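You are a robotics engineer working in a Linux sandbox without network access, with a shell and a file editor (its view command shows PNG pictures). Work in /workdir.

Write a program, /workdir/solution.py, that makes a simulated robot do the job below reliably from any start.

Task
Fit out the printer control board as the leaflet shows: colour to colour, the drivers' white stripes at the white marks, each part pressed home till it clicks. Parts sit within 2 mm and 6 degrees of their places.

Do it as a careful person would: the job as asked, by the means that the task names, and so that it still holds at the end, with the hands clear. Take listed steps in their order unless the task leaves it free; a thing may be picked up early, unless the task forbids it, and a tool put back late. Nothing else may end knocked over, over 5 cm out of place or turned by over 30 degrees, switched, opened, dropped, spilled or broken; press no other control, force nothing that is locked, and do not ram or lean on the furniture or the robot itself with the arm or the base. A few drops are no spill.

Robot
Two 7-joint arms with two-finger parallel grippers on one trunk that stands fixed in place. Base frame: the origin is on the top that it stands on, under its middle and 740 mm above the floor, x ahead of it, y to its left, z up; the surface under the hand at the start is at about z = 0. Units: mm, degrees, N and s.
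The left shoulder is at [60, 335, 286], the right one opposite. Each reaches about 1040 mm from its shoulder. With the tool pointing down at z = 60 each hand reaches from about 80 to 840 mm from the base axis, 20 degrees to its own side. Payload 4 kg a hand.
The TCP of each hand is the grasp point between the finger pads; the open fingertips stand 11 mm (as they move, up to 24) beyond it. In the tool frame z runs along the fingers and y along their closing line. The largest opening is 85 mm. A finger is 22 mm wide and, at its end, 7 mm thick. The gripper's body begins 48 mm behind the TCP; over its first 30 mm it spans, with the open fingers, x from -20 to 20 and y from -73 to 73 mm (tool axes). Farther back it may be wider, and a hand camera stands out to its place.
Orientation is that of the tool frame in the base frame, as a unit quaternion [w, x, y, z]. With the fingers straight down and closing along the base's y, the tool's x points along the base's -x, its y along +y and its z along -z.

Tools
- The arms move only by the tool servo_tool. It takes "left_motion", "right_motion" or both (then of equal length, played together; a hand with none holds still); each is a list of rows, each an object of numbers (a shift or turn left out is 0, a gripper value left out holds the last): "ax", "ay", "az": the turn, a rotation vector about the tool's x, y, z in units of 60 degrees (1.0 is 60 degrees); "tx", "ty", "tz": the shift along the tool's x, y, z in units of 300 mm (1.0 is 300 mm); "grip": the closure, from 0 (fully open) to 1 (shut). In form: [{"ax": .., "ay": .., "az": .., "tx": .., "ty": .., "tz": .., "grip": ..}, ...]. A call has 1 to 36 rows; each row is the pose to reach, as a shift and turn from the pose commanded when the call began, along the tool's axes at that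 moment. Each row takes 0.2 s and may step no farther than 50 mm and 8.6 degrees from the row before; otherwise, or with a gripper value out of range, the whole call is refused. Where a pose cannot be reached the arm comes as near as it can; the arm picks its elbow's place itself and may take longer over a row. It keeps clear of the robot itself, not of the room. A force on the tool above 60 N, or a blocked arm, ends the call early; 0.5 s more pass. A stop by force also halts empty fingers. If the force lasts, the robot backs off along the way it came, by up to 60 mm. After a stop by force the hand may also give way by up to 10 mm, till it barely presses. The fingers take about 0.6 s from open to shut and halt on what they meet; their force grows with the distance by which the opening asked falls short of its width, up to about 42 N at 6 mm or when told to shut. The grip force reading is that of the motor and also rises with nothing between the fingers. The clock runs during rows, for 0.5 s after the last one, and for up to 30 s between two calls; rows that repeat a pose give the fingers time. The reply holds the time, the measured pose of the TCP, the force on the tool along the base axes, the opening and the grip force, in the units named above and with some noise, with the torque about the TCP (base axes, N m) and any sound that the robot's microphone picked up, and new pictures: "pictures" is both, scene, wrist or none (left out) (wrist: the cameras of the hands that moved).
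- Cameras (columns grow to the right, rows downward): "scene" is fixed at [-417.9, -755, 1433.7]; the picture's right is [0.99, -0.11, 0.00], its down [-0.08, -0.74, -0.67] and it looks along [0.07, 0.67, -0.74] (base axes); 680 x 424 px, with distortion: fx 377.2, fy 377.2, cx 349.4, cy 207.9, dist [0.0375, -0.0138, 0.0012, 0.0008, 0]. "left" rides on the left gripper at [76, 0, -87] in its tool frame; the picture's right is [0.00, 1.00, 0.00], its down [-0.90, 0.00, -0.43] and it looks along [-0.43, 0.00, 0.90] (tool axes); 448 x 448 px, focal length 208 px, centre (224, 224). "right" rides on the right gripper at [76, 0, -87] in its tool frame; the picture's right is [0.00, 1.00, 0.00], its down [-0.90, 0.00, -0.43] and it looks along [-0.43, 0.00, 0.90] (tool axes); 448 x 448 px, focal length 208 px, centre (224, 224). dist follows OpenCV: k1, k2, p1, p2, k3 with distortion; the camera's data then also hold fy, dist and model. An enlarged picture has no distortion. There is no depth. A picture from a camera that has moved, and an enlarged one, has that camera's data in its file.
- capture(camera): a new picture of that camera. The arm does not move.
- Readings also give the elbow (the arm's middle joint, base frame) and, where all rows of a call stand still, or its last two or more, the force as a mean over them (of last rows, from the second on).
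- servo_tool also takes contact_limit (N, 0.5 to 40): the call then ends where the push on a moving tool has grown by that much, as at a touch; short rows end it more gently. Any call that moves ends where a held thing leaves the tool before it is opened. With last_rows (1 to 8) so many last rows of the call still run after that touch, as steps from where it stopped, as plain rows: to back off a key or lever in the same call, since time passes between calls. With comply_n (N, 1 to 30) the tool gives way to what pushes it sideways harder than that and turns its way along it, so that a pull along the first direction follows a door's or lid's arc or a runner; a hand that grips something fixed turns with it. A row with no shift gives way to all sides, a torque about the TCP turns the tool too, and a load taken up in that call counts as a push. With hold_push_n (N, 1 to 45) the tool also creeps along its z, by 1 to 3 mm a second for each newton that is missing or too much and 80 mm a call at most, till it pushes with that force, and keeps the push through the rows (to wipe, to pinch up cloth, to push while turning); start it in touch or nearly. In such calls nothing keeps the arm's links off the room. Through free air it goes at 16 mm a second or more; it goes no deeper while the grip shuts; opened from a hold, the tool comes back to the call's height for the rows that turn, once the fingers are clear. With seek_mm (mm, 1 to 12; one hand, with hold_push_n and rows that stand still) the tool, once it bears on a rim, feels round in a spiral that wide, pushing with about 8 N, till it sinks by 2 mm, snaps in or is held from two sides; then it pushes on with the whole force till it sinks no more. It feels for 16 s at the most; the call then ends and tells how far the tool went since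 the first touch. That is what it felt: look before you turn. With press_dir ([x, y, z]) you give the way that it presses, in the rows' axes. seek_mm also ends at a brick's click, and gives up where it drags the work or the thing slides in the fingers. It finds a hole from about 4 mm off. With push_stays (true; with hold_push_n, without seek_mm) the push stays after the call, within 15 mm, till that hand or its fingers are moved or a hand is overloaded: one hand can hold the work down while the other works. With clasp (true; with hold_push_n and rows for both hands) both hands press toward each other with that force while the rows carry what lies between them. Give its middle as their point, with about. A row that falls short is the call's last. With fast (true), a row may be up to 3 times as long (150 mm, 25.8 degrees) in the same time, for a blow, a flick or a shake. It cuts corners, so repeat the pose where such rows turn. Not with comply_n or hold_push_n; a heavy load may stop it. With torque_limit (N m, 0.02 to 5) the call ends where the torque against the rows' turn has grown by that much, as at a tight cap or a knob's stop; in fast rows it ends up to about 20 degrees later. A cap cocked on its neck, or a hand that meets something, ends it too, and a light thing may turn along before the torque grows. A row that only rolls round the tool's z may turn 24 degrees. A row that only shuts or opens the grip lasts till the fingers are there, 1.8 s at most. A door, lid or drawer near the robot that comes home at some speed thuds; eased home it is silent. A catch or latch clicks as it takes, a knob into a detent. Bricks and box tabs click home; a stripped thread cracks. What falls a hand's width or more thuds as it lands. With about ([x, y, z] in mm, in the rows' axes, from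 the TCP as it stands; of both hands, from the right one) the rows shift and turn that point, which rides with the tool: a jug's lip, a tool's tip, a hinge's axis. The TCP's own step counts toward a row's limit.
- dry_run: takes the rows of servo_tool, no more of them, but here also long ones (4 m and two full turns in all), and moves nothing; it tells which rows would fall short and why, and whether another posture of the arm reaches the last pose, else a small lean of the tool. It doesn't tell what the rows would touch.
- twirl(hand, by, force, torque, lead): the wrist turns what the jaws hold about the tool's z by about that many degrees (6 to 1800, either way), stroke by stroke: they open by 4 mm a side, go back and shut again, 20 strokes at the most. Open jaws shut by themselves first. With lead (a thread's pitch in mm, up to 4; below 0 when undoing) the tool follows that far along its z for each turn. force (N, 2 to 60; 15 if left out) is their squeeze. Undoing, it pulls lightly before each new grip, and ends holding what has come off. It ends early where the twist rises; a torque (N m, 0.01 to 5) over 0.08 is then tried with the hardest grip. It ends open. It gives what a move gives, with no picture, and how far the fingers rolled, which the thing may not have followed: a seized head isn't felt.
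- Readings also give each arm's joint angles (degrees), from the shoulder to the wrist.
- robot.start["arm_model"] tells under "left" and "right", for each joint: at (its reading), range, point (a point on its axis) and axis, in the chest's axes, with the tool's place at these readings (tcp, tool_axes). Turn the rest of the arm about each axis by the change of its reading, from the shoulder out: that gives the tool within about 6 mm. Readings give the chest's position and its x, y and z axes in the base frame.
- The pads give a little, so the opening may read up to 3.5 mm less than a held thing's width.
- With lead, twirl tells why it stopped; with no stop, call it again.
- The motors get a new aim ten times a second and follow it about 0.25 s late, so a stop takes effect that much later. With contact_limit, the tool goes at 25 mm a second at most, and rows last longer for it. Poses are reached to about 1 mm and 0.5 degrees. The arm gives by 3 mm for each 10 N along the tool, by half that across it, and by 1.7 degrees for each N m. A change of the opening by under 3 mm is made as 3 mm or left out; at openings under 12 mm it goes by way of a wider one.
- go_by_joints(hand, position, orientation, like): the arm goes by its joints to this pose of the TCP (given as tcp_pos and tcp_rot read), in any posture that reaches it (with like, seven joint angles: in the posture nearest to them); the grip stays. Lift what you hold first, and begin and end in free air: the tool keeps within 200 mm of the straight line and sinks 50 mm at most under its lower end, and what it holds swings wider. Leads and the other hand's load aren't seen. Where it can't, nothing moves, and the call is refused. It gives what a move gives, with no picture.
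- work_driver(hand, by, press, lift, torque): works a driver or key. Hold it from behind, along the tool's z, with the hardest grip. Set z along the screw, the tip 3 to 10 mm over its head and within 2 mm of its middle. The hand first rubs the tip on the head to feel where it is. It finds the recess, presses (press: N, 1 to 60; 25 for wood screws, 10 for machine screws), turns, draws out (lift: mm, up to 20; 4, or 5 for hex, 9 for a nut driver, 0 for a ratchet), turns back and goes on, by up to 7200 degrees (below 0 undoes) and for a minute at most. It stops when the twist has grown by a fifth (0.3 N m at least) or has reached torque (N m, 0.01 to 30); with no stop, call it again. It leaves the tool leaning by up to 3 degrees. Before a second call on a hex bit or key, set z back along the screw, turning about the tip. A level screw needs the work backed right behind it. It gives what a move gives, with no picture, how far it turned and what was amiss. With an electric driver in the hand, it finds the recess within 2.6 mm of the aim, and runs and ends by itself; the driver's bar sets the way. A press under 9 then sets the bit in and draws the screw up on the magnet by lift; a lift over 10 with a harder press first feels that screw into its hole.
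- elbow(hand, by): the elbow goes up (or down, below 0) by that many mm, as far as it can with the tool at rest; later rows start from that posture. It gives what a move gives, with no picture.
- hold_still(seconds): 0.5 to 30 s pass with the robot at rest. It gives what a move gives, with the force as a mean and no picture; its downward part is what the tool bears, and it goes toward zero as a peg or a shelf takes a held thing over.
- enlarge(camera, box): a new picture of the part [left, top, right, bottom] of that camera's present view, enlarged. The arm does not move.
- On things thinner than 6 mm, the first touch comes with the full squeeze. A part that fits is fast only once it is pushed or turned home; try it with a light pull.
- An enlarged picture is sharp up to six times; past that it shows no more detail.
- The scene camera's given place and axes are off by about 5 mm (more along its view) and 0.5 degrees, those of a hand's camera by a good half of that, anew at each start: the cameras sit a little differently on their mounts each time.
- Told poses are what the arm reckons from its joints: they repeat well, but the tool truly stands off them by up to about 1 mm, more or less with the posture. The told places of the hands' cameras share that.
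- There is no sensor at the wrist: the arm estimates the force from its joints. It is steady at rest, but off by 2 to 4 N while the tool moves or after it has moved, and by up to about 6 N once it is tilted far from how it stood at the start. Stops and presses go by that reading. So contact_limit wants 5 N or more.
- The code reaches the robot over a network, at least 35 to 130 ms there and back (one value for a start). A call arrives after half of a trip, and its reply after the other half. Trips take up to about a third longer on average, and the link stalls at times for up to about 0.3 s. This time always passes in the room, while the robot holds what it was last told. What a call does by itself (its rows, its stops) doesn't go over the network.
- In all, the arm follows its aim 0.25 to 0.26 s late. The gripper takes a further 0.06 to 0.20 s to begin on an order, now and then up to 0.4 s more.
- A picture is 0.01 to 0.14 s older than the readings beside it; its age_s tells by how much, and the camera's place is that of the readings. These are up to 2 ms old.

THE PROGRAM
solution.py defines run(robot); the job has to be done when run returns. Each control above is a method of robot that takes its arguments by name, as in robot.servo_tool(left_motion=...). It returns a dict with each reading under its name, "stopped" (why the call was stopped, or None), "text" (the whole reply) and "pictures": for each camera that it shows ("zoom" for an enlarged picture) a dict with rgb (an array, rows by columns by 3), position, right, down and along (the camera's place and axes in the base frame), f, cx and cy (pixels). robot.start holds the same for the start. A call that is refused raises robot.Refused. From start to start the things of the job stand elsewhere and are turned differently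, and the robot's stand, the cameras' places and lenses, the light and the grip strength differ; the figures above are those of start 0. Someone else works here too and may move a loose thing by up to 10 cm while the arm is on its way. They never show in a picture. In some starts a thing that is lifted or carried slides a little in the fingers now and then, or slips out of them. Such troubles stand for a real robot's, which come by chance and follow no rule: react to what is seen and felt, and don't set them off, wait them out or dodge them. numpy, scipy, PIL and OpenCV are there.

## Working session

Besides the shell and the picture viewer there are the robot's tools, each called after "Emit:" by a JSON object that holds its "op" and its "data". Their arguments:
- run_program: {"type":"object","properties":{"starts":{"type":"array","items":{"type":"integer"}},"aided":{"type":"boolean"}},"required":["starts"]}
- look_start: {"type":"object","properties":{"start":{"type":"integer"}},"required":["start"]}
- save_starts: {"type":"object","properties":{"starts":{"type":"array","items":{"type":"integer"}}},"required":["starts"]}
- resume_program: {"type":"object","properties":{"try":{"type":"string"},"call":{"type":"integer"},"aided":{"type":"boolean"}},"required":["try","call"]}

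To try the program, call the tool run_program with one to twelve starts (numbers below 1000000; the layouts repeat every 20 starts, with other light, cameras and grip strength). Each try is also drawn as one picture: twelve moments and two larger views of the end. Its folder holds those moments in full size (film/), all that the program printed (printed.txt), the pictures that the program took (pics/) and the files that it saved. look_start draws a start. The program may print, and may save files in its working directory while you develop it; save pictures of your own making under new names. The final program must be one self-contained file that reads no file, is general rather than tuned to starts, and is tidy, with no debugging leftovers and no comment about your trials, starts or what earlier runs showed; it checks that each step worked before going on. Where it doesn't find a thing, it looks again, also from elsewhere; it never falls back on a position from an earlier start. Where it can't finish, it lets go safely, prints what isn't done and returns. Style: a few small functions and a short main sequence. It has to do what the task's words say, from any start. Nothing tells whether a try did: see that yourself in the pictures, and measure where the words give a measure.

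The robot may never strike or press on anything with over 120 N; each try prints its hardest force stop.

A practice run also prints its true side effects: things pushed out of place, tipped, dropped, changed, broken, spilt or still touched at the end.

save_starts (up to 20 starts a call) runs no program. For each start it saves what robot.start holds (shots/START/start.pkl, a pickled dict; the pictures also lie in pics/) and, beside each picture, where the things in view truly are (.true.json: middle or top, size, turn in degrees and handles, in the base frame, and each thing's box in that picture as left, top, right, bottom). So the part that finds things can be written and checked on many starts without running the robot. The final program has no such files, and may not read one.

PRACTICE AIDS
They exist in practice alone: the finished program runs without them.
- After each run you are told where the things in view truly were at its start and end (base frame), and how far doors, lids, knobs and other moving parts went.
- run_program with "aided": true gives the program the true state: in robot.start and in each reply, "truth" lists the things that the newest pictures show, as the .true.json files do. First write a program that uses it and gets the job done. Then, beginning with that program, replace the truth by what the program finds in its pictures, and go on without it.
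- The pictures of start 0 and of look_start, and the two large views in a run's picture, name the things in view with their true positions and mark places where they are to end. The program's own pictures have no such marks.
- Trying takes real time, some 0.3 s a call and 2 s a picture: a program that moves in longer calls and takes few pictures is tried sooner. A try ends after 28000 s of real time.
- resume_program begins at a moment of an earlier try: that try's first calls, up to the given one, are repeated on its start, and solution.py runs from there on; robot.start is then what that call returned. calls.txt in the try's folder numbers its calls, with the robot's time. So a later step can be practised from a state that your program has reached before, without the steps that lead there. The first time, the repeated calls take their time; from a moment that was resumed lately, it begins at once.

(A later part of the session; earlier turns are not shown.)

View /workdir/dev/m.png

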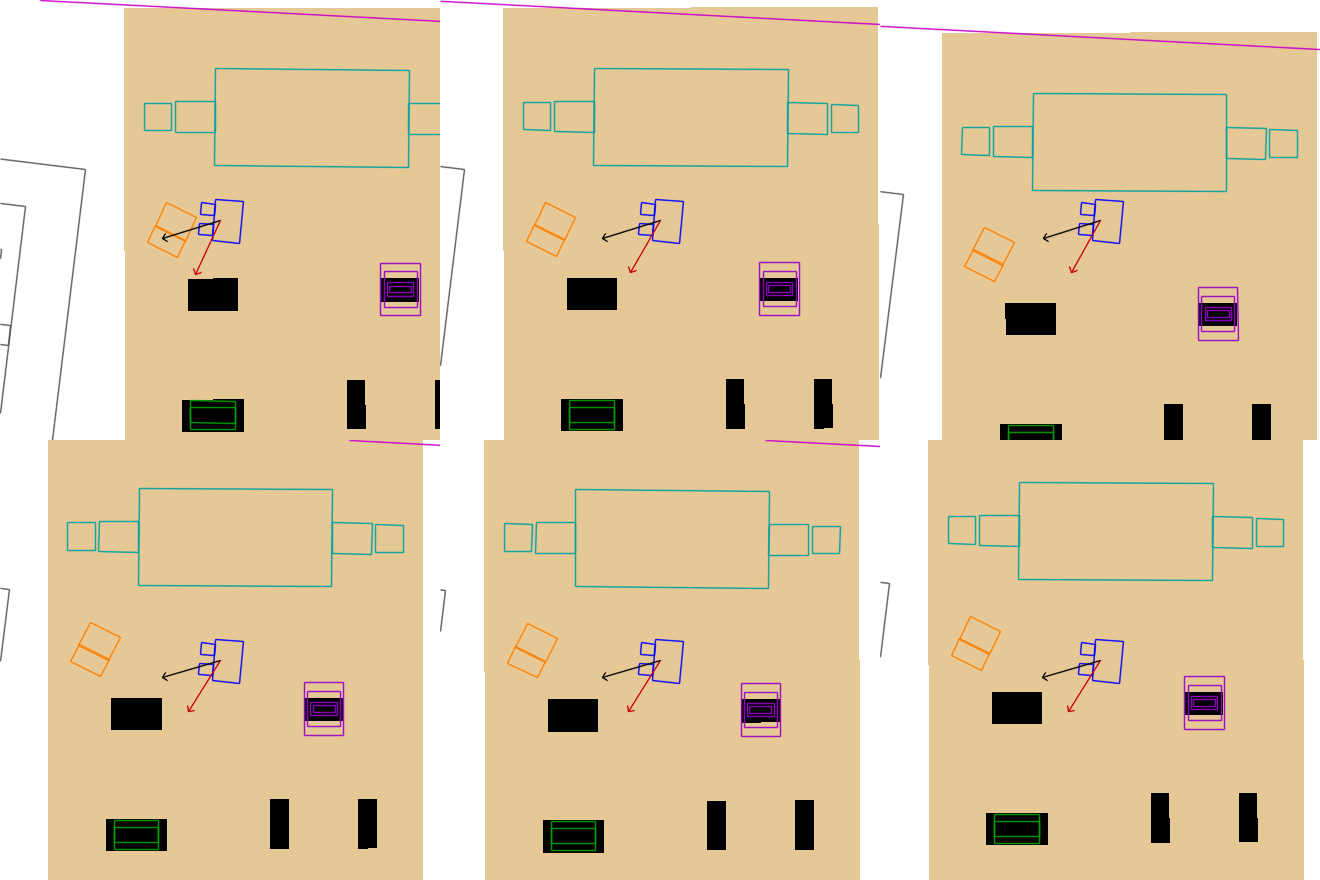

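```bash
cd /workdir; grep -n "soft=None" dev/*.py | cut -c1-80; ./build.sh dev/dbg.py dev/dbg2.py dev/dbg3.py; df -h /workdir | tail -1
```

```text
dev/dbg.py:10:    pickle.dump(dict(v.__dict__,soft=None,hsv=None,clear=None,ridg
dev/dbg.py:39:    _n[0]+=1; pickle.dump(dict(state(bench),looks=[(c,[[dict(v.__d
dev/exp3.py:2:def dump(name,v): pickle.dump(dict(v.__dict__,soft=None,hsv=None,t
/dev/vda        252G  8.0G   74G  10% /
```

Emit:
{"op": "run_program", "data": {"starts": [37,38,40,41,42,44,46,49,53,55], "aided": true}}

```text
start 37: the program ran to its end; ended at 1052 s after 807 calls; force stops 0; side effects: none; picture: runs/026_start37/film.png
truly, at the start (base frame, mm): printer control board middle [291.0, 34.0, 25.0], turned -87.0 degrees; red stepper driver middle [240.0, 309.0, 13.0], turned -94.0 degrees; green stepper driver middle [234.0, 229.0, 13.0], turned -94.0 degrees; blue stepper driver middle [290.0, 305.0, 13.0], turned -94.0 degrees; yellow stepper driver middle [284.0, 226.0, 13.0], turned -94.0 degrees; red heat sink middle [323.0, 305.0, 14.0], turned -98.0 degrees; green heat sink middle [408.0, 331.0, 14.0], turned 65.0 degrees; blue heat sink middle [356.0, 334.0, 14.0], turned -7.0 degrees; yellow heat sink middle [377.0, 268.0, 14.0], turned 36.0 degrees; red fuse middle [232.0, -113.0, 11.0], turned 66.0 degrees; blue fuse middle [238.0, -255.0, 19.0], turned -90.0 degrees; green terminal block middle [199.0, -169.0, 15.0], turned -2.0 degrees; orange terminal block middle [247.0, -230.0, 15.0], turned -109.0 degrees; radio module middle [290.0, -235.0, 17.0], turned -90.0 degrees; fan bridge middle [387.0, -184.0, 14.0], turned -47.0 degrees; driver parts board middle [312.0, 264.0, 8.0], turned -94.0 degrees
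truly, at the end (base frame, mm): printer control board middle [292.0, 33.0, 25.0], turned -87.0 degrees; red stepper driver middle [318.0, 77.0, 22.0], turned -87.0 degrees; green stepper driver middle [319.0, 49.0, 22.0], turned -87.0 degrees; blue stepper driver middle [320.0, 21.0, 22.0], turned -87.0 degrees; yellow stepper driver middle [321.0, -7.0, 22.0], turned -88.0 degrees; red heat sink middle [317.0, 77.0, 33.0], turned -178.0 degrees; green heat sink middle [318.0, 49.0, 33.0], turned -177.0 degrees; blue heat sink middle [319.0, 21.0, 33.0], turned -178.0 degrees; yellow heat sink middle [320.0, -7.0, 33.0], turned -87.0 degrees; red fuse middle [262.0, 28.0, 26.0], turned 93.0 degrees; blue fuse middle [263.0, 2.0, 26.0], turned 93.0 degrees; green terminal block middle [259.0, 96.0, 26.0], turned -88.0 degrees; orange terminal block middle [260.0, 60.0, 26.0], turned -88.0 degrees; radio module middle [264.0, -32.0, 24.0], turned -88.0 degrees; fan bridge middle [319.0, 35.0, 47.0], turned -87.0 degrees; teal t-shirt middle [225.0, 577.0, 44.0], its own corners (two of the hem, then the upper outer ends) [[234.0, 483.0, 4.0], [206.0, 587.0, 2.0], [354.0, 496.0, 12.0], [166.0, 508.0, 1.0]], the middle of its top edge [258.0, 687.0, 5.0], 12% lying open
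truly, parts that move: brown flat box right back ear turns from 90 (shut) to 0 (open) degrees: 0 at the start, 0 to 0 on the way, 0 at the end; brown flat box right side turns from 90 (shut) to 0 (open) degrees: 0 at the start, 0 to 0 on the way, 0 at the end; brown flat box right lid wing turns from 90 (shut) to 0 (open) degrees: 0 at the start, 0 to 0 on the way, 0 at the end; brown flat box right front ear turns from 90 (shut) to 0 (open) degrees: -0 at the start, -0 to -0 on the way, -0 at the end
setbacks 1 refused 0 snaps 14 gave up 0 END t 1051.6 real 1666

start 38: the program ran to its end; ended at 1035 s after 836 calls; force stops 0; side effects: none; picture: runs/026_start38/film.png
truly, at the start (base frame, mm): printer control board middle [278.0, -216.0, 25.0], turned -93.0 degrees; yellow stepper driver middle [283.0, -35.0, 13.0], turned -90.0 degrees; red heat sink middle [316.0, 72.0, 14.0], turned -93.0 degrees; green heat sink middle [385.0, 83.0, 14.0], turned 19.0 degrees; blue heat sink middle [403.0, -69.0, 14.0], turned 47.0 degrees; red fuse middle [204.0, -401.0, 11.0], turned -176.0 degrees; blue fuse middle [208.0, -487.0, 11.0], turned -159.0 degrees; green terminal block middle [268.0, -410.0, 15.0], turned 43.0 degrees; orange terminal block middle [288.0, -362.0, 15.0], turned 168.0 degrees; radio module middle [270.0, -520.0, 15.0], turned -28.0 degrees; fan bridge middle [355.0, -478.0, 14.0], turned 65.0 degrees; control board leaflet middle [550.0, -175.0, 133.0], turned -88.0 degrees; fuse parts board middle [310.0, -444.0, 8.0], turned -94.0 degrees; driver parts board middle [308.0, 5.0, 8.0], turned -90.0 degrees
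truly, at the end (base frame, mm): printer control board middle [278.0, -216.0, 25.0], turned -93.0 degrees; red stepper driver middle [308.0, -176.0, 22.0], turned -94.0 degrees; green stepper driver middle [307.0, -204.0, 22.0], turned -93.0 degrees; blue stepper driver middle [305.0, -232.0, 22.0], turned -93.0 degrees; yellow stepper driver middle [303.0, -260.0, 22.0], turned -93.0 degrees; red heat sink middle [307.0, -176.0, 33.0], turned 86.0 degrees; green heat sink middle [306.0, -204.0, 33.0], turned -4.0 degrees; blue heat sink middle [304.0, -232.0, 33.0], turned -93.0 degrees; yellow heat sink middle [302.0, -260.0, 33.0], turned 86.0 degrees; red fuse middle [247.0, -218.0, 26.0], turned 87.0 degrees; blue fuse middle [246.0, -244.0, 27.0], turned -93.0 degrees; green terminal block middle [252.0, -150.0, 26.0], turned -93.0 degrees; orange terminal block middle [250.0, -186.0, 26.0], turned -93.0 degrees; radio module middle [244.0, -278.0, 24.0], turned 87.0 degrees; fan bridge middle [306.0, -218.0, 47.0], turned -93.0 degrees; teal t-shirt middle [225.0, 327.0, 44.0], its own corners (two of the hem, then the upper outer ends) [[234.0, 233.0, 4.0], [206.0, 337.0, 2.0], [354.0, 246.0, 12.0], [166.0, 258.0, 1.0]], the middle of its top edge [258.0, 437.0, 5.0], 12% lying open
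setbacks 2 refused 0 snaps 14 gave up 0 END t 1035.2 real 1723

start 40: the program ran to its end; ended at 992 s after 775 calls; force stops 0; side effects: none; picture: runs/026_start40/film.png
truly, at the start (base frame, mm): printer control board middle [289.0, -72.0, 25.0], turned -89.0 degrees; red stepper driver middle [233.0, 198.0, 13.0], turned -89.0 degrees; green stepper driver middle [235.0, 118.0, 13.0], turned -89.0 degrees; blue stepper driver middle [283.0, 199.0, 13.0], turned -89.0 degrees; yellow stepper driver middle [285.0, 119.0, 13.0], turned -89.0 degrees; red heat sink middle [326.0, 234.0, 14.0], turned 29.0 degrees; green heat sink middle [340.0, 107.0, 14.0], turned 40.0 degrees; blue heat sink middle [403.0, 154.0, 14.0], turned -173.0 degrees; yellow heat sink middle [388.0, 122.0, 14.0], turned -89.0 degrees; red fuse middle [275.0, -304.0, 11.0], turned -28.0 degrees; blue fuse middle [236.0, -335.0, 11.0], turned -109.0 degrees; green terminal block middle [270.0, -229.0, 15.0], turned -47.0 degrees; orange terminal block middle [303.0, -211.0, 15.0], turned 80.0 degrees; radio module middle [305.0, -363.0, 15.0], turned -108.0 degrees; fan bridge middle [368.0, -295.0, 14.0], turned -90.0 degrees; fuse parts board middle [308.0, -295.0, 8.0], turned -90.0 degrees
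truly, at the end (base frame, mm): printer control board middle [289.0, -72.0, 25.0], turned -89.0 degrees; red stepper driver middle [316.0, -30.0, 22.0], turned -88.0 degrees; green stepper driver middle [317.0, -58.0, 22.0], turned -89.0 degrees; blue stepper driver middle [318.0, -86.0, 22.0], turned -89.0 degrees; yellow stepper driver middle [318.0, -114.0, 22.0], turned -89.0 degrees; red heat sink middle [315.0, -30.0, 33.0], turned -178.0 degrees; green heat sink middle [316.0, -58.0, 33.0], turned -178.0 degrees; blue heat sink middle [317.0, -86.0, 33.0], turned 2.0 degrees; yellow heat sink middle [317.0, -114.0, 33.0], turned -178.0 degrees; red fuse middle [260.0, -77.0, 26.0], turned 91.0 degrees; blue fuse middle [260.0, -103.0, 26.0], turned -89.0 degrees; green terminal block middle [258.0, -9.0, 26.0], turned -88.0 degrees; orange terminal block middle [259.0, -45.0, 26.0], turned -89.0 degrees; radio module middle [261.0, -137.0, 24.0], turned 91.0 degrees; fan bridge middle [317.0, -72.0, 47.0], turned 91.0 degrees; teal t-shirt middle [225.0, 477.0, 44.0], its own corners (two of the hem, then the upper outer ends) [[234.0, 383.0, 4.0], [206.0, 487.0, 2.0], [354.0, 396.0, 12.0], [166.0, 408.0, 1.0]], the middle of its top edge [258.0, 587.0, 5.0], 12% lying open
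setbacks 2 refused 0 snaps 14 gave up 0 END t 991.6 real 1549

start 41: the program ran to its end; ended at 1032 s after 794 calls; force stops 0; side effects: none; picture: runs/026_start41/film.png
truly, at the start (base frame, mm): printer control board middle [302.0, -173.0, 25.0], turned -85.0 degrees; red heat sink middle [375.0, 126.0, 14.0], turned 162.0 degrees; green heat sink middle [320.0, 62.0, 14.0], turned -153.0 degrees; blue heat sink middle [395.0, 55.0, 14.0], turned -164.0 degrees; yellow heat sink middle [353.0, 76.0, 14.0], turned -82.0 degrees; blue fuse middle [238.0, -455.0, 19.0], turned -90.0 degrees; green terminal block middle [201.0, -319.0, 15.0], turned -35.0 degrees; orange terminal block middle [254.0, -314.0, 15.0], turned -107.0 degrees; radio module middle [290.0, -435.0, 17.0], turned -90.0 degrees; fan bridge middle [368.0, -395.0, 14.0], turned -90.0 degrees; control board leaflet middle [553.0, -125.0, 133.0], turned -86.0 degrees; fuse parts board middle [308.0, -395.0, 8.0], turned -90.0 degrees; driver parts board middle [308.0, 55.0, 8.0], turned -90.0 degrees
truly, at the end (base frame, mm): printer control board middle [302.0, -173.0, 25.0], turned -85.0 degrees; red stepper driver middle [327.0, -129.0, 22.0], turned -85.0 degrees; green stepper driver middle [329.0, -157.0, 22.0], turned -85.0 degrees; blue stepper driver middle [331.0, -185.0, 22.0], turned -85.0 degrees; yellow stepper driver middle [334.0, -213.0, 22.0], turned -85.0 degrees; red heat sink middle [326.0, -129.0, 33.0], turned 5.0 degrees; green heat sink middle [328.0, -157.0, 33.0], turned 95.0 degrees; blue heat sink middle [330.0, -185.0, 33.0], turned 95.0 degrees; yellow heat sink middle [333.0, -213.0, 33.0], turned 95.0 degrees; red fuse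 middle [273.0, -179.0, 27.0], turned 95.0 degrees; blue fuse middle [275.0, -205.0, 26.0], turned 95.0 degrees; green terminal block middle [267.0, -112.0, 26.0], turned -86.0 degrees; orange terminal block middle [270.0, -147.0, 26.0], turned -86.0 degrees; radio module middle [278.0, -239.0, 24.0], turned 95.0 degrees; fan bridge middle [330.0, -171.0, 47.0], turned -85.0 degrees; teal t-shirt middle [225.0, 377.0, 44.0], its own corners (two of the hem, then the upper outer ends) [[234.0, 283.0, 4.0], [206.0, 387.0, 2.0], [354.0, 296.0, 12.0], [166.0, 308.0, 1.0]], the middle of its top edge [258.0, 487.0, 5.0], 12% lying open
setbacks 1 refused 0 snaps 14 gave up 0 END t 1032.0 real 1624

start 42: the program ran to its end; ended at 1557 s after 1190 calls; force stops 0; side effects: none; picture: runs/026_start42/film.png
truly, at the start (base frame, mm): printer control board middle [323.0, -173.0, 25.0], turned 32.0 degrees; red stepper driver middle [235.0, 93.0, 13.0], turned -88.0 degrees; green stepper driver middle [238.0, 13.0, 13.0], turned -88.0 degrees; blue stepper driver middle [285.0, 95.0, 13.0], turned -88.0 degrees; yellow stepper driver middle [288.0, 15.0, 13.0], turned -88.0 degrees; red heat sink middle [344.0, -8.0, 14.0], turned 62.0 degrees; green heat sink middle [352.0, 41.0, 14.0], turned -16.0 degrees; blue heat sink middle [394.0, 30.0, 14.0], turned -128.0 degrees; yellow heat sink middle [347.0, 134.0, 14.0], turned -118.0 degrees; red fuse middle [298.0, -394.0, 11.0], turned 166.0 degrees; blue fuse middle [328.0, -345.0, 11.0], turned -17.0 degrees; green terminal block middle [242.0, -323.0, 15.0], turned -7.0 degrees; orange terminal block middle [242.0, -379.0, 15.0], turned -147.0 degrees; radio module middle [290.0, -435.0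, 17.0], turned -90.0 degrees; fan bridge middle [368.0, -395.0, 14.0], turned -90.0 degrees; driver parts board middle [312.0, 56.0, 8.0], turned -88.0 degrees
truly, at the end (base frame, mm): printer control board middle [323.0, -172.0, 25.0], turned 32.0 degrees; red stepper driver middle [272.0, -171.0, 22.0], turned 32.0 degrees; green stepper driver middle [296.0, -156.0, 22.0], turned 33.0 degrees; yellow stepper driver middle [343.0, -126.0, 22.0], turned 32.0 degrees; red fuse middle [342.0, -195.0, 26.0], turned 32.0 degrees; blue fuse middle [364.0, -182.0, 26.0], turned 32.0 degrees; green terminal block middle [284.0, -231.0, 26.0], turned 32.0 degrees; orange terminal block middle [315.0, -212.0, 26.0], turned 32.0 degrees; radio module middle [393.0, -164.0, 25.0], turned -148.0 degrees; fan bridge middle [308.0, -148.0, 47.0], turned 32.0 degrees; teal t-shirt middle [225.0, 377.0, 44.0], its own corners (two of the hem, then the upper outer ends) [[234.0, 283.0, 4.0], [206.0, 387.0, 2.0], [354.0, 296.0, 12.0], [166.0, 308.0, 1.0]], the middle of its top edge [258.0, 487.0, 5.0], 12% lying open
setbacks 8 refused 0 snaps 13 gave up 1 END t 1556.9 real 2016

start 44: the program ran to its end; ended at 1074 s after 858 calls; force stops 0; side effects: none; picture: runs/026_start44/film.png
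truly, at the start (base frame, mm): printer control board middle [291.0, -93.0, 25.0], turned -167.0 degrees; red stepper driver middle [233.0, 195.0, 13.0], turned -90.0 degrees; green stepper driver middle [233.0, 115.0, 13.0], turned -90.0 degrees; blue stepper driver middle [283.0, 195.0, 13.0], turned -90.0 degrees; yellow stepper driver middle [283.0, 115.0, 13.0], turned -90.0 degrees; red heat sink middle [400.0, 198.0, 14.0], turned 141.0 degrees; green heat sink middle [379.0, 76.0, 14.0], turned 123.0 degrees; blue heat sink middle [406.0, 226.0, 14.0], turned -90.0 degrees; yellow heat sink middle [380.0, 158.0, 14.0], turned 122.0 degrees; red fuse middle [283.0, -219.0, 11.0], turned 93.0 degrees; blue fuse middle [323.0, -355.0, 11.0], turned 35.0 degrees; green terminal block middle [234.0, -334.0, 15.0], turned -166.0 degrees; radio module middle [211.0, -370.0, 15.0], turned 51.0 degrees; fan bridge middle [368.0, -295.0, 14.0], turned -90.0 degrees; control board leaflet middle [593.0, -73.0, 133.0], turned -96.0 degrees; driver parts board middle [308.0, 155.0, 8.0], turned -90.0 degrees
truly, at the end (base frame, mm): printer control board middle [291.0, -93.0, 25.0], turned -167.0 degrees; red stepper driver middle [338.0, -111.0, 22.0], turned -167.0 degrees; green stepper driver middle [311.0, -117.0, 22.0], turned -167.0 degrees; blue stepper driver middle [284.0, -123.0, 22.0], turned -167.0 degrees; yellow stepper driver middle [256.0, -130.0, 22.0], turned -167.0 degrees; red heat sink middle [338.0, -110.0, 33.0], turned -77.0 degrees; green heat sink middle [311.0, -116.0, 33.0], turned -77.0 degrees; blue heat sink middle [284.0, -122.0, 33.0], turned 103.0 degrees; yellow heat sink middle [256.0, -129.0, 33.0], turned -167.0 degrees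; red fuse middle [280.0, -65.0, 27.0], turned 13.0 degrees; blue fuse middle [255.0, -71.0, 27.0], turned -167.0 degrees; green terminal block middle [347.0, -49.0, 26.0], turned -167.0 degrees; orange terminal block middle [311.0, -57.0, 26.0], turned -167.0 degrees; radio module middle [222.0, -78.0, 24.0], turned -167.0 degrees; fan bridge middle [297.0, -120.0, 47.0], turned -167.0 degrees; teal t-shirt middle [225.0, 477.0, 44.0], its own corners (two of the hem, then the upper outer ends) [[234.0, 383.0, 4.0], [206.0, 487.0, 2.0], [354.0, 396.0, 12.0], [166.0, 408.0, 1.0]], the middle of its top edge [258.0, 587.0, 5.0], 12% lying open
setbacks 1 refused 0 snaps 14 gave up 0 END t 1074.0 real 1664

start 46: the program ran to its end; ended at 1377 s after 1087 calls; force stops 1, the hardest at 65 N; side effects: none; picture: runs/026_start46/film.png
truly, at the start (base frame, mm): printer control board middle [295.0, 30.0, 25.0], turned -90.0 degrees; red stepper driver middle [238.0, 298.0, 13.0], turned -90.0 degrees; green stepper driver middle [237.0, 218.0, 13.0], turned -90.0 degrees; blue stepper driver middle [288.0, 298.0, 13.0], turned -90.0 degrees; yellow stepper driver middle [287.0, 218.0, 13.0], turned -90.0 degrees; red heat sink middle [394.0, 223.0, 14.0], turned 63.0 degrees; green heat sink middle [346.0, 327.0, 14.0], turned -33.0 degrees; blue heat sink middle [405.0, 253.0, 14.0], turned 29.0 degrees; yellow heat sink middle [343.0, 271.0, 14.0], turned 26.0 degrees; red fuse middle [258.0, -221.0, 11.0], turned -14.0 degrees; blue fuse middle [235.0, -269.0, 11.0], turned -55.0 degrees; green terminal block middle [278.0, -208.0, 15.0], turned -161.0 degrees; orange terminal block middle [220.0, -114.0, 15.0], turned 39.0 degrees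; radio module middle [290.0, -274.0, 15.0], turned 38.0 degrees; fan bridge middle [374.0, -137.0, 14.0], turned 10.0 degrees; driver parts board middle [312.0, 258.0, 8.0], turned -90.0 degrees
truly, at the end (base frame, mm): printer control board middle [293.0, 15.0, 25.0], turned -89.0 degrees; red stepper driver middle [320.0, 57.0, 22.0], turned -88.0 degrees; green stepper driver middle [321.0, 29.0, 22.0], turned -89.0 degrees; blue stepper driver middle [321.0, 1.0, 22.0], turned -89.0 degrees; yellow stepper driver middle [322.0, -27.0, 22.0], turned -89.0 degrees; red heat sink middle [319.0, 57.0, 33.0], turned 91.0 degrees; green heat sink middle [320.0, 29.0, 33.0], turned 2.0 degrees; blue heat sink middle [320.0, 1.0, 33.0], turned 1.0 degrees; yellow heat sink middle [321.0, -27.0, 33.0], turned -88.0 degrees; red fuse middle [263.0, 10.0, 27.0], turned -89.0 degrees; blue fuse middle [264.0, -16.0, 26.0], turned -89.0 degrees; green terminal block middle [261.0, 78.0, 26.0], turned -89.0 degrees; orange terminal block middle [262.0, 42.0, 26.0], turned -89.0 degrees; radio module middle [264.0, -50.0, 24.0], turned 92.0 degrees; fan bridge middle [321.0, 15.0, 47.0], turned -89.0 degrees; teal t-shirt middle [225.0, 577.0, 44.0], its own corners (two of the hem, then the upper outer ends) [[234.0, 483.0, 4.0], [206.0, 587.0, 2.0], [354.0, 496.0, 12.0], [166.0, 508.0, 1.0]], the middle of its top edge [258.0, 687.0, 5.0], 12% lying open
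setbacks 6 refused 0 snaps 16 gave up 0 END t 1377.2 real 2046

start 49: the program ran to its end; ended at 1276 s after 984 calls; force stops 0; side effects: none; picture: runs/026_start49/film.png
truly, at the start (base frame, mm): printer control board middle [324.0, 48.0, 25.0], turned -166.0 degrees; red stepper driver middle [225.0, 308.0, 13.0], turned -93.0 degrees; green stepper driver middle [221.0, 228.0, 13.0], turned -93.0 degrees; blue stepper driver middle [275.0, 305.0, 13.0], turned -93.0 degrees; yellow stepper driver middle [270.0, 225.0, 13.0], turned -93.0 degrees; red heat sink middle [346.0, 277.0, 14.0], turned 121.0 degrees; green heat sink middle [384.0, 283.0, 14.0], turned -56.0 degrees; blue heat sink middle [368.0, 327.0, 14.0], turned -42.0 degrees; yellow heat sink middle [293.0, 335.0, 14.0], turned -116.0 degrees; red fuse middle [252.0, -191.0, 11.0], turned 99.0 degrees; blue fuse middle [395.0, -133.0, 11.0], turned -76.0 degrees; green terminal block middle [204.0, -160.0, 15.0], turned 31.0 degrees; orange terminal block middle [292.0, -116.0, 15.0], turned -171.0 degrees; radio module middle [290.0, -235.0, 17.0], turned -90.0 degrees; fan bridge middle [372.0, -264.0, 14.0], turned 118.0 degrees; control board leaflet middle [597.0, -17.0, 133.0], turned -82.0 degrees
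truly, at the end (base frame, mm): printer control board middle [324.0, 48.0, 25.0], turned -166.0 degrees; red stepper driver middle [371.0, 31.0, 22.0], turned -166.0 degrees; green stepper driver middle [344.0, 24.0, 22.0], turned -166.0 degrees; blue stepper driver middle [317.0, 18.0, 22.0], turned -166.0 degrees; yellow stepper driver middle [289.0, 11.0, 22.0], turned -166.0 degrees; red heat sink middle [371.0, 32.0, 33.0], turned 14.0 degrees; green heat sink middle [344.0, 25.0, 33.0], turned 104.0 degrees; blue heat sink middle [316.0, 19.0, 33.0], turned 103.0 degrees; yellow heat sink middle [289.0, 12.0, 33.0], turned -166.0 degrees; red fuse middle [313.0, 77.0, 26.0], turned 14.0 degrees; blue fuse middle [287.0, 70.0, 26.0], turned 14.0 degrees; green terminal block middle [379.0, 93.0, 26.0], turned -166.0 degrees; orange terminal block middle [344.0, 84.0, 26.0], turned -166.0 degrees; radio module middle [353.0, 195.0, 15.0], turned -90.0 degrees; fan bridge middle [330.0, 21.0, 47.0], turned -166.0 degrees; teal t-shirt middle [225.0, 577.0, 44.0], its own corners (two of the hem, then the upper outer ends) [[234.0, 483.0, 4.0], [206.0, 587.0, 2.0], [354.0, 496.0, 12.0], [166.0, 508.0, 1.0]], the middle of its top edge [258.0, 687.0, 5.0], 12% lying open
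setbacks 4 refused 0 snaps 13 gave up 1 END t 1275.7 real 1864

start 53: the program ran to its end; ended at 985 s after 806 calls; force stops 0; side effects: none; picture: runs/026_start53/film.png
truly, at the start (base frame, mm): printer control board middle [376.0, 245.0, 25.0], turned -135.0 degrees; red stepper driver middle [515.0, 468.0, 13.0], turned -135.0 degrees; green stepper driver middle [458.0, 412.0, 13.0], turned -135.0 degrees; blue stepper driver middle [550.0, 433.0, 13.0], turned -135.0 degrees; yellow stepper driver middle [493.0, 376.0, 13.0], turned -135.0 degrees; red heat sink middle [601.0, 427.0, 14.0], turned -20.0 degrees; green heat sink middle [629.0, 409.0, 14.0], turned 126.0 degrees; blue heat sink middle [537.0, 287.0, 14.0], turned -103.0 degrees; yellow heat sink middle [612.0, 378.0, 14.0], turned 126.0 degrees; red fuse middle [219.0, 62.0, 11.0], turned -110.0 degrees; blue fuse middle [152.0, 61.0, 11.0], turned -36.0 degrees; green terminal block middle [233.0, 156.0, 15.0], turned 71.0 degrees; orange terminal block middle [173.0, 159.0, 15.0], turned -87.0 degrees; radio module middle [180.0, 53.0, 17.0], turned -135.0 degrees; fan bridge middle [282.0, 33.0, 14.0], turned 58.0 degrees; fuse parts board middle [221.0, 69.0, 8.0], turned -135.0 degrees
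truly, at the end (base frame, mm): printer control board middle [376.0, 245.0, 25.0], turned -135.0 degrees; red stepper driver middle [425.0, 255.0, 22.0], turned -134.0 degrees; green stepper driver middle [406.0, 235.0, 22.0], turned -135.0 degrees; blue stepper driver middle [386.0, 215.0, 22.0], turned -135.0 degrees; yellow stepper driver middle [366.0, 195.0, 22.0], turned -135.0 degrees; red heat sink middle [425.0, 255.0, 33.0], turned -45.0 degrees; green heat sink middle [405.0, 236.0, 33.0], turned -45.0 degrees; blue heat sink middle [385.0, 216.0, 33.0], turned -45.0 degrees; yellow heat sink middle [365.0, 196.0, 33.0], turned -45.0 degrees; red fuse middle [352.0, 263.0, 26.0], turned 45.0 degrees; blue fuse middle [333.0, 245.0, 26.0], turned -135.0 degrees; green terminal block middle [400.0, 311.0, 26.0], turned -135.0 degrees; orange terminal block middle [374.0, 286.0, 26.0], turned -135.0 degrees; radio module middle [309.0, 220.0, 24.0], turned -134.0 degrees; fan bridge middle [396.0, 225.0, 47.0], turned 45.0 degrees
setbacks 2 refused 0 snaps 14 gave up 0 END t 985.0 real 1526

start 55: the program ran to its end; ended at 1179 s after 887 calls; force stops 0; side effects: none; picture: runs/026_start55/film.png
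truly, at the start (base frame, mm): printer control board middle [277.0, -276.0, 25.0], turned -96.0 degrees; red stepper driver middle [226.0, -5.0, 13.0], turned -90.0 degrees; green stepper driver middle [226.0, -85.0, 13.0], turned -90.0 degrees; blue stepper driver middle [276.0, -5.0, 13.0], turned -90.0 degrees; yellow stepper driver middle [276.0, -85.0, 13.0], turned -90.0 degrees; red heat sink middle [372.0, -32.0, 14.0], turned 99.0 degrees; green heat sink middle [367.0, -122.0, 14.0], turned 92.0 degrees; blue heat sink middle [333.0, -107.0, 14.0], turned -53.0 degrees; yellow heat sink middle [339.0, -74.0, 14.0], turned -97.0 degrees; red fuse middle [221.0, -482.0, 11.0], turned -87.0 degrees; blue fuse middle [209.0, -549.0, 11.0], turned -5.0 degrees; green terminal block middle [203.0, -455.0, 15.0], turned -14.0 degrees; orange terminal block middle [257.0, -507.0, 15.0], turned -161.0 degrees; radio module middle [306.0, -536.0, 15.0], turned -130.0 degrees; fan bridge middle [368.0, -495.0, 14.0], turned -90.0 degrees; driver parts board middle [301.0, -45.0, 8.0], turned -90.0 degrees
truly, at the end (base frame, mm): printer control board middle [277.0, -276.0, 25.0], turned -96.0 degrees; green stepper driver middle [306.0, -265.0, 22.0], turned -96.0 degrees; yellow stepper driver middle [300.0, -320.0, 22.0], turned -95.0 degrees; green heat sink middle [305.0, -265.0, 33.0], turned -6.0 degrees; blue heat sink middle [302.0, -292.0, 33.0], turned -6.0 degrees; red fuse middle [246.0, -277.0, 26.0], turned 84.0 degrees; blue fuse middle [244.0, -302.0, 26.0], turned -96.0 degrees; green terminal block middle [254.0, -209.0, 26.0], turned -96.0 degrees; orange terminal block middle [250.0, -245.0, 26.0], turned -96.0 degrees; radio module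 middle [240.0, -337.0, 24.0], turned -96.0 degrees; fan bridge middle [305.0, -279.0, 47.0], turned 84.0 degrees; teal t-shirt middle [225.0, 277.0, 44.0], its own corners (two of the hem, then the upper outer ends) [[234.0, 183.0, 4.0], [206.0, 287.0, 2.0], [354.0, 196.0, 12.0], [166.0, 208.0, 1.0]], the middle of its top edge [258.0, 387.0, 5.0], 12% lying open
setbacks 1 refused 0 snaps 14 gave up 0 END t 1179.4 real 1791
```

```bash
cd /workdir; grep -h "^spent" runs/026_start*/log.txt | sed 's/.*cpu/cpu/' | tr '\n' ' '; echo; grep "SETBACK\|GAVE\|STOPPED\|HANG\|pop\|DRAGGED\|NO WAY" runs/026_start*/log.txt | cut -c10-200 | sed 's/; the commanded pose is now the measured one//; s/.log.txt//'
```

```text
cpu 224 rss 247 cpu 218 rss 244 cpu 188 rss 255 cpu 215 rss 260 cpu 269 rss 262 cpu 201 rss 238 cpu 308 rss 251 cpu 272 rss 247 cpu 185 rss 248 cpu 236 rss 244 
start37:    STOPPED stopped in row 2 (left hand): the held thing left the tool t 976.9
start37:SETBACK the teal fan bridge slipped out t 980.5
start38:SETBACK the fingers missed the red heatsink t 421.3
start38:SETBACK the red heatsink is not where it was t 429.1
start40:SETBACK the left arm was stopped on its way t 750.2
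start40:SETBACK the purple radio module is not where it was t 858.4
start41:SETBACK the right arm was stopped on its way t 961.3
start42:    STOPPED stopped in row 2 (left hand): the held thing left the tool t 167.7
start42:SETBACK the red driver slipped out t 174.2
start42:    STOPPED stopped in row 3 (left hand): the held thing left the tool t 175.2
start42:SETBACK the red driver is not to be seen t 312.3
start42:SETBACK the red driver is not to be seen t 452.5
start42:SETBACK the red driver is not to be seen t 583.4
start42:SETBACK the red driver is not to be seen t 746.0
start42:SETBACK the red driver could not be fitted t 746.0
start42:GAVE UP red driver
start42:    STOPPED stopped in row 5 (left hand): the held thing left the tool t 1042.2
start42:SETBACK the left arm was stopped on its way t 1042.2
start42:SETBACK the blue heatsink slipped out t 1042.2
start44:  HANG 1.8 [0.3 0.  1.8]
start44:SETBACK the purple radio module is not where it was t 928.8
start46:    HEARD pop t 245.8
start46: plan NO WAY 4s
start46: plan NO WAY 10s
start46:  DRAGGED to [ 215.46 -274.19   12.  ]
start46:SETBACK the left arm was stopped on its way t 1055.8
start46:    HEARD pop t 1060.5
start46:SETBACK the left arm finds no way t 1102.3
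start46:SETBACK the purple radio module is not where it was t 1115.3
start46:    STOPPED stopped in row 4 (right hand): the held thing left the tool t 1154.3
start46:SETBACK the purple radio module slipped out t 1158.3
start46:    STOPPED stopped in row 1 (right hand): the force on the tool passed its limit at 65 N (the readings are from after the stop) t 
start46:SETBACK the fingers missed the purple radio module t 1193.6
start46:SETBACK the fingers missed the purple radio module t 1239.0
start49:    STOPPED stopped in row 8 (right hand): the held thing left the tool t 690.2
start49:SETBACK the right arm was stopped on its way t 690.2
start49:SETBACK the blue fuse slipped out t 690.2
start49:    STOPPED stopped in row 6 (left hand): the held thing left the tool t 960.2
start49:SETBACK the left arm was stopped on its way t 960.2
start49:SETBACK the purple radio module slipped out t 960.2
start49:GAVE UP purple radio module
start53:SETBACK the fingers missed the yellow driver t 359.9
start53:SETBACK the yellow driver is not where it was t 367.6
start55:SETBACK the fingers have no room at the red fuse t 681.4
```

```bash
cd /workdir; sed -n '/== red driver/,/GAVE UP/p' runs/026_start42/log.txt | grep -v "swing" | cut -c1-200 | head -70; awk '$2>160 && $2<180' runs/026_start42/calls.txt
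```

```text
== red driver t 105.1 real 588
 plan left  final cost 1.02 axis 1 open+10 touch 0 start [235.  94.  36.  92.   0.   0.] goal [ 272. -169.   46. -148.    0.    0.] 5s
  locate 002_loc_red_driver [0.9 0.1 0.  0.  0.  0. ] match 0.84 like 0.90 twin 0.60
        TRUE [-0.2  0.2 -0.1] yaw -88 tilt 0/0
  lower 0.0 [ 0.3 -0.2] 
  picked w 20.4 of 20.3
  held [-0.2  0.1 -0.1] [ 0.   0.4 -0.2] match 0.73 w 20.4
        TRUE [ 0.3  0.  -0.1] yaw 31 tilt 0/0
  board 003_aim True [-1.2 -1.5  0.1  0.4] match 0.69
  lower 0.1 [-0.3  0.6] 
  held [-0.1  0.  -0.1] [-0.1 -1.2  0.1] match 0.51 w 20.4
        TRUE [0.1 0.1 0.4] yaw 32 tilt 0/1
  board 004_aim True [0.  0.1 0.1 0.1] match 0.66
    STOPPED stopped in row 2 (left hand): the held thing left the tool; the commanded pose is now the measured one t 167.7
  push 11 from 7.0 [ 0. -2.  0.] to 6.5 [-0.  1. 12.]  w 0.0
SETBACK the red driver slipped out t 174.2
    STOPPED stopped in row 3 (left hand): the held thing left the tool; the commanded pose is now the measured one t 175.2
PLAY FAILED left [ 272.3  -172.2   230.   -147.73   -0.31    0.57    0.  ] [ 272.   -171.8   129.9  -147.73   -0.17    0.65    0.  ] [ 82.   42.8  26.2  80.7 -19.3  61.3 -84.7] [ 1.7 -0.8  0.1]
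identify 5 [(array([ 272., -172.,   12.]), [1, 1])] 0s missing ['red driver']
identify 6 [(array([ 272., -172.,   12.]), [1, 1])] 0s missing ['red driver']
identify 7 [(array([312.,  58.,  12.]), [1, 1])] 0s missing ['red driver']
identify 8 [(array([ 308., -392.,   12.]), [1, 1])] 0s missing ['red driver']
identify 9 [(array([ 323., -173.,   12.]), [1, 1])] 0s missing ['red driver']
identify 10 [(array([272.,  28.,  12.]), [1, 1])] 0s missing ['red driver']
identify 11 [(array([ 272., -372.,   12.]), [1, 1])] 0s missing ['red driver']
identify 12 [(array([ 172., -172.,   12.]), [1, 2])] 0s missing ['red driver']
SETBACK the red driver is not to be seen t 312.3
identify 13 [(array([ 272., -172.,   12.]), [1, 1])] 0s missing ['red driver']
identify 14 [(array([ 272., -172.,   12.]), [2, 1])] 0s missing ['red driver', 'red heatsink']
      try red heatsink [344.  -8.  14.] 0.64
identify 15 [(array([312.,  58.,  12.]), [2, 2])] 3s missing ['red driver']
    found red heatsink [344.5  -7.9  14. ] up [-0. -0.  1.] yaw 62
identify 16 [(array([ 308., -392.,   12.]), [1, 1])] 0s missing ['red driver']
identify 17 [(array([ 323., -173.,   12.]), [1, 1])] 0s missing ['red driver']
identify 18 [(array([272.,  28.,  12.]), [1, 1])] 0s missing ['red driver']
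identify 19 [(array([ 272., -372.,   12.]), [1, 1])] 0s missing ['red driver']
identify 20 [(array([ 172., -172.,   12.]), [1, 2])] 0s missing ['red driver']
SETBACK the red driver is not to be seen t 452.5
identify 21 [(array([ 272., -172.,   12.]), [1, 1])] 0s missing ['red driver']
identify 22 [(array([ 272., -172.,   12.]), [1, 1])] 0s missing ['red driver', 'red heatsink']
      try red heatsink [344.  -8.  14.] 0.71
identify 23 [(array([312.,  58.,  12.]), [2, 2])] 2s missing ['red driver']
    found red heatsink [344.3  -8.   14. ] up [-0. -0.  1.] yaw 62
identify 24 [(array([ 308., -392.,   12.]), [1, 1])] 0s missing ['red driver']
identify 25 [(array([ 323., -173.,   12.]), [1, 1])] 0s missing ['red driver']
identify 26 [(array([272.,  28.,  12.]), [1, 1])] 0s missing ['red driver']
identify 27 [(array([ 272., -372.,   12.]), [1, 1])] 0s missing ['red driver']
identify 28 [(array([ 172., -172.,   12.]), [1, 2])] 0s missing ['red driver']
SETBACK the red driver is not to be seen t 583.4
      try red driver [346.  -4.  14.] 0.48
      try red driver [338. -22.  30.] 0.48
      try red driver [350.  16.   6.] 0.48
      try red heatsink [346.  -4.  14.] 0.64
      try red heatsink [338. -18.  30.] 0.64
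      try red heatsink [354.  10.   6.] 0.64
identify 29 [(array([ 272., -172.,   12.]), [2, 2])] 10s missing ['red driver']
    found red heatsink [345.7  -5.5  14. ] up [0. 0. 1.] yaw 62
identify 30 [(array([ 272., -172.,   12.]), [1, 2])] 0s missing ['red driver', 'red heatsink']
      try red heatsink [344.  -8.  14.] 0.68
identify 31 [(array([312.,  58.,  12.]), [2, 2])] 3s missing ['red driver']
    found red heatsink [344.   -7.9  14. ] up [ 0. -0.  1.] yaw 152
identify 32 [(array([ 308., -392.,   12.]), [1, 1])] 0s missing ['red driver']
identify 33 [(array([ 323., -173.,   12.]), [1, 1])] 0s missing ['red driver']
identify 34 [(array([272.,  28.,  12.]), [1, 1])] 0s missing ['red driver']
identify 35 [(array([ 272., -372.,   12.]), [1, 1])] 0s missing ['red driver']
      try red driver [ 276. -178.   30.] 0.60
identify 36 [(array([ 172., -172.,   12.]), [1, 3])] 7s missing ['red driver']
SETBACK the red driver is not to be seen t 746.0
SETBACK the red driver could not be fitted t 746.0
GAVE UP red driver
135 161.6 s servo_tool
136 161.7 s enlarge
137 164.2 s servo_tool
138 166.0 s servo_tool
139 166.1 s enlarge
140 167.7 s servo_tool
141 169.4 s servo_tool
142 170.4 s servo_tool
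143 171.3 s servo_tool
144 172.3 s servo_tool
145 173.2 s servo_tool
146 174.2 s servo_tool
147 175.2 s servo_tool
```

```bash
cd /workdir; sed -n '/== purple/,/GAVE UP/p' runs/026_start49/log.txt | grep -v "swing\|try " | cut -c1-200 | head -120
```

```text
== purple radio module t 933.9 real 1565
 plan left  final cost 0.20 axis 1 open+10 touch 0 start [ 290. -235.   36.   90.    0.    0.] goal [ 254.   63.   42. -166.    0.    0.] 0s
  locate 055_loc_purple_radio_module [-0.8 -1.3  0.   0.   0.   1.4] match 0.63 like 0.69 twin 0.69
        TRUE [0.  0.6 0.1] yaw -90 tilt 4/0
  lower 0.2 [0.2 0.1] 
  picked w 24.1 of 24.0
    STOPPED stopped in row 6 (left hand): the held thing left the tool; the commanded pose is now the measured one t 960.2
PLAY FAILED left [ 254.23   62.77   94.8  -166.27    0.     -0.      0.  ] [ 277.7  -126.9    95.4   129.07    0.31    0.15   -0.  ] [ 76.1  40.2  19.2  92.  -16.3  50.5   0.4] [ 2.  -1.5  0.4]
SETBACK the left arm was stopped on its way t 960.2
SETBACK the purple radio module slipped out t 960.2
identify 56 [(array([ 278., -127.,   12.]), [2, 2])] 2s missing []
    found purple radio module [ 251.1 -166.1   14.9] up [ 0.  0. -1.] yaw -1
 plan left  REST  cost 0.59 axis 1 open+10 touch 0 start [ 253. -166.   33.  179.    0.    0.] goal [354. 197.  33. -90.   0.   0.] 5s
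  locate 057_loc_purple_radio_module [0.5 0.6 0.  0.  0.  0. ] match 0.78 like 0.73 twin 0.73
        TRUE [-0.6  0.8  0.1] yaw 179 tilt 180/180
  tray [ 1.1  1.  -0.1]
  lower -1.9 [0.4 0.1] 
  picked w 24.1 of 24.0
  lower -0.1 [ 0.2 -0.3] stop
 plan left  REST  cost 0.29 axis 1 open+10 touch 0 start [354. 195.  34. -90.   0.   0.] goal [354. 195.  34. -90.   0.   0.] 3s
  locate 058_loc_purple_radio_module [-0.7  0.4  0.   0.   0.   0.2] match 0.77 like 0.72 twin 0.72
        TRUE [-1.1  0.8  0.1] yaw -90 tilt 180/180
  lower -0.1 [ 0.3 -0.6] 
  picked w 24.1 of 24.0
  lower 0.0 [ 0.3 -0.1] stop
 plan left  REST  cost 0.29 axis 1 open+10 touch 0 start [354. 195.  34. -90.   0.   0.] goal [354. 195.  34. -90.   0.   0.] 3s
  locate 059_loc_purple_radio_module [ 0.1 -0.2  0.   0.   0.   0.2] match 0.74 like 0.72 twin 0.72
        TRUE [-0.5  0.9  0.1] yaw -90 tilt 180/180
  lower 0.1 [-0.3  0.1] 
  picked w 24.1 of 24.0
  lower 0.2 [0.8 0.1] stop
 plan left  REST  cost 0.29 axis 1 open+10 touch 0 start [354. 195.  34. -90.   0.   0.] goal [354. 195.  34. -90.   0.   0.] 3s
  locate 060_loc_purple_radio_module [-0.3  0.5  0.   0.   0.   0.1] match 0.75 like 0.72 twin 0.72
        TRUE [-0.3  0.4  0.1] yaw -90 tilt 180/180
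  lower -0.7 [-0.2 -0.2] 
  picked w 24.1 of 24.0
  lower 0.1 [ 0.3 -0.2] stop
 plan left  REST  cost 0.29 axis 1 open+10 touch 0 start [354. 195.  34. -90.   0.   0.] goal [354. 195.  34. -90.   0.   0.] 4s
  locate 061_loc_purple_radio_module [0.1 0.1 0.  0.  0.  0.3] match 0.73 like 0.71 twin 0.71
        TRUE [-0.9 -0.1  0.1] yaw -90 tilt 180/180
  lower -0.1 [ 0.4 -0.5] 
  picked w 24.1 of 24.0
  lower -0.1 [0.2 0.1] stop
 plan left  REST  cost 0.29 axis 1 open+10 touch 0 start [354. 195.  34. -90.   0.   0.] goal [354. 195.  34. -90.   0.   0.] 4s
  locate 062_loc_purple_radio_module [-0.1  0.   0.   0.   0.   0.3] match 0.72 like 0.71 twin 0.71
        TRUE [-0.8  0.1  0.1] yaw -90 tilt 180/180
  lower -0.5 [ 0.3 -0.1] 
  picked w 24.1 of 24.0
  lower -0.3 [-0.1  0.5] stop
 plan left  REST  cost 0.29 axis 1 open+10 touch 0 start [354. 195.  34. -90.   0.   0.] goal [354. 195.  34. -90.   0.   0.] 4s
  locate 063_loc_purple_radio_module [ 0.  -0.1  0.   0.   0.   0.4] match 0.70 like 0.70 twin 0.70
        TRUE [-0.6  0.1  0.1] yaw -90 tilt 180/180
  lower 0.0 [ 0.1 -0.2] 
  picked w 24.1 of 24.0
  lower -0.2 [ 0.1 -0.5] stop
 plan left  REST  cost 0.29 axis 1 open+10 touch 0 start [354. 195.  34. -90.   0.   0.] goal [354. 195.  34. -90.   0.   0.] 4s
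  locate 064_loc_purple_radio_module [-0.2  0.2  0.   0.   0.   0.1] match 0.77 like 0.73 twin 0.73
        TRUE [-1.   0.3  0.1] yaw -90 tilt 180/180
  lower 0.1 [0.1 0.4] 
  picked w 24.1 of 24.0
  lower -0.1 [ 0.2 -0.1] stop
 plan left  REST  cost 0.29 axis 1 open+10 touch 0 start [354. 195.  34. -90.   0.   0.] goal [354. 195.  34. -90.   0.   0.] 4s
  locate 065_loc_purple_radio_module [-0.5  0.2  0.   0.   0.   0. ] match 0.78 like 0.74 twin 0.74
        TRUE [-0.9  0.6  0.1] yaw -90 tilt 180/180
  lower -0.2 [-0.4 -0.2] 
  picked w 24.1 of 24.0
  lower 0.2 [0.2 0.1] stop
GAVE UP purple radio module
```

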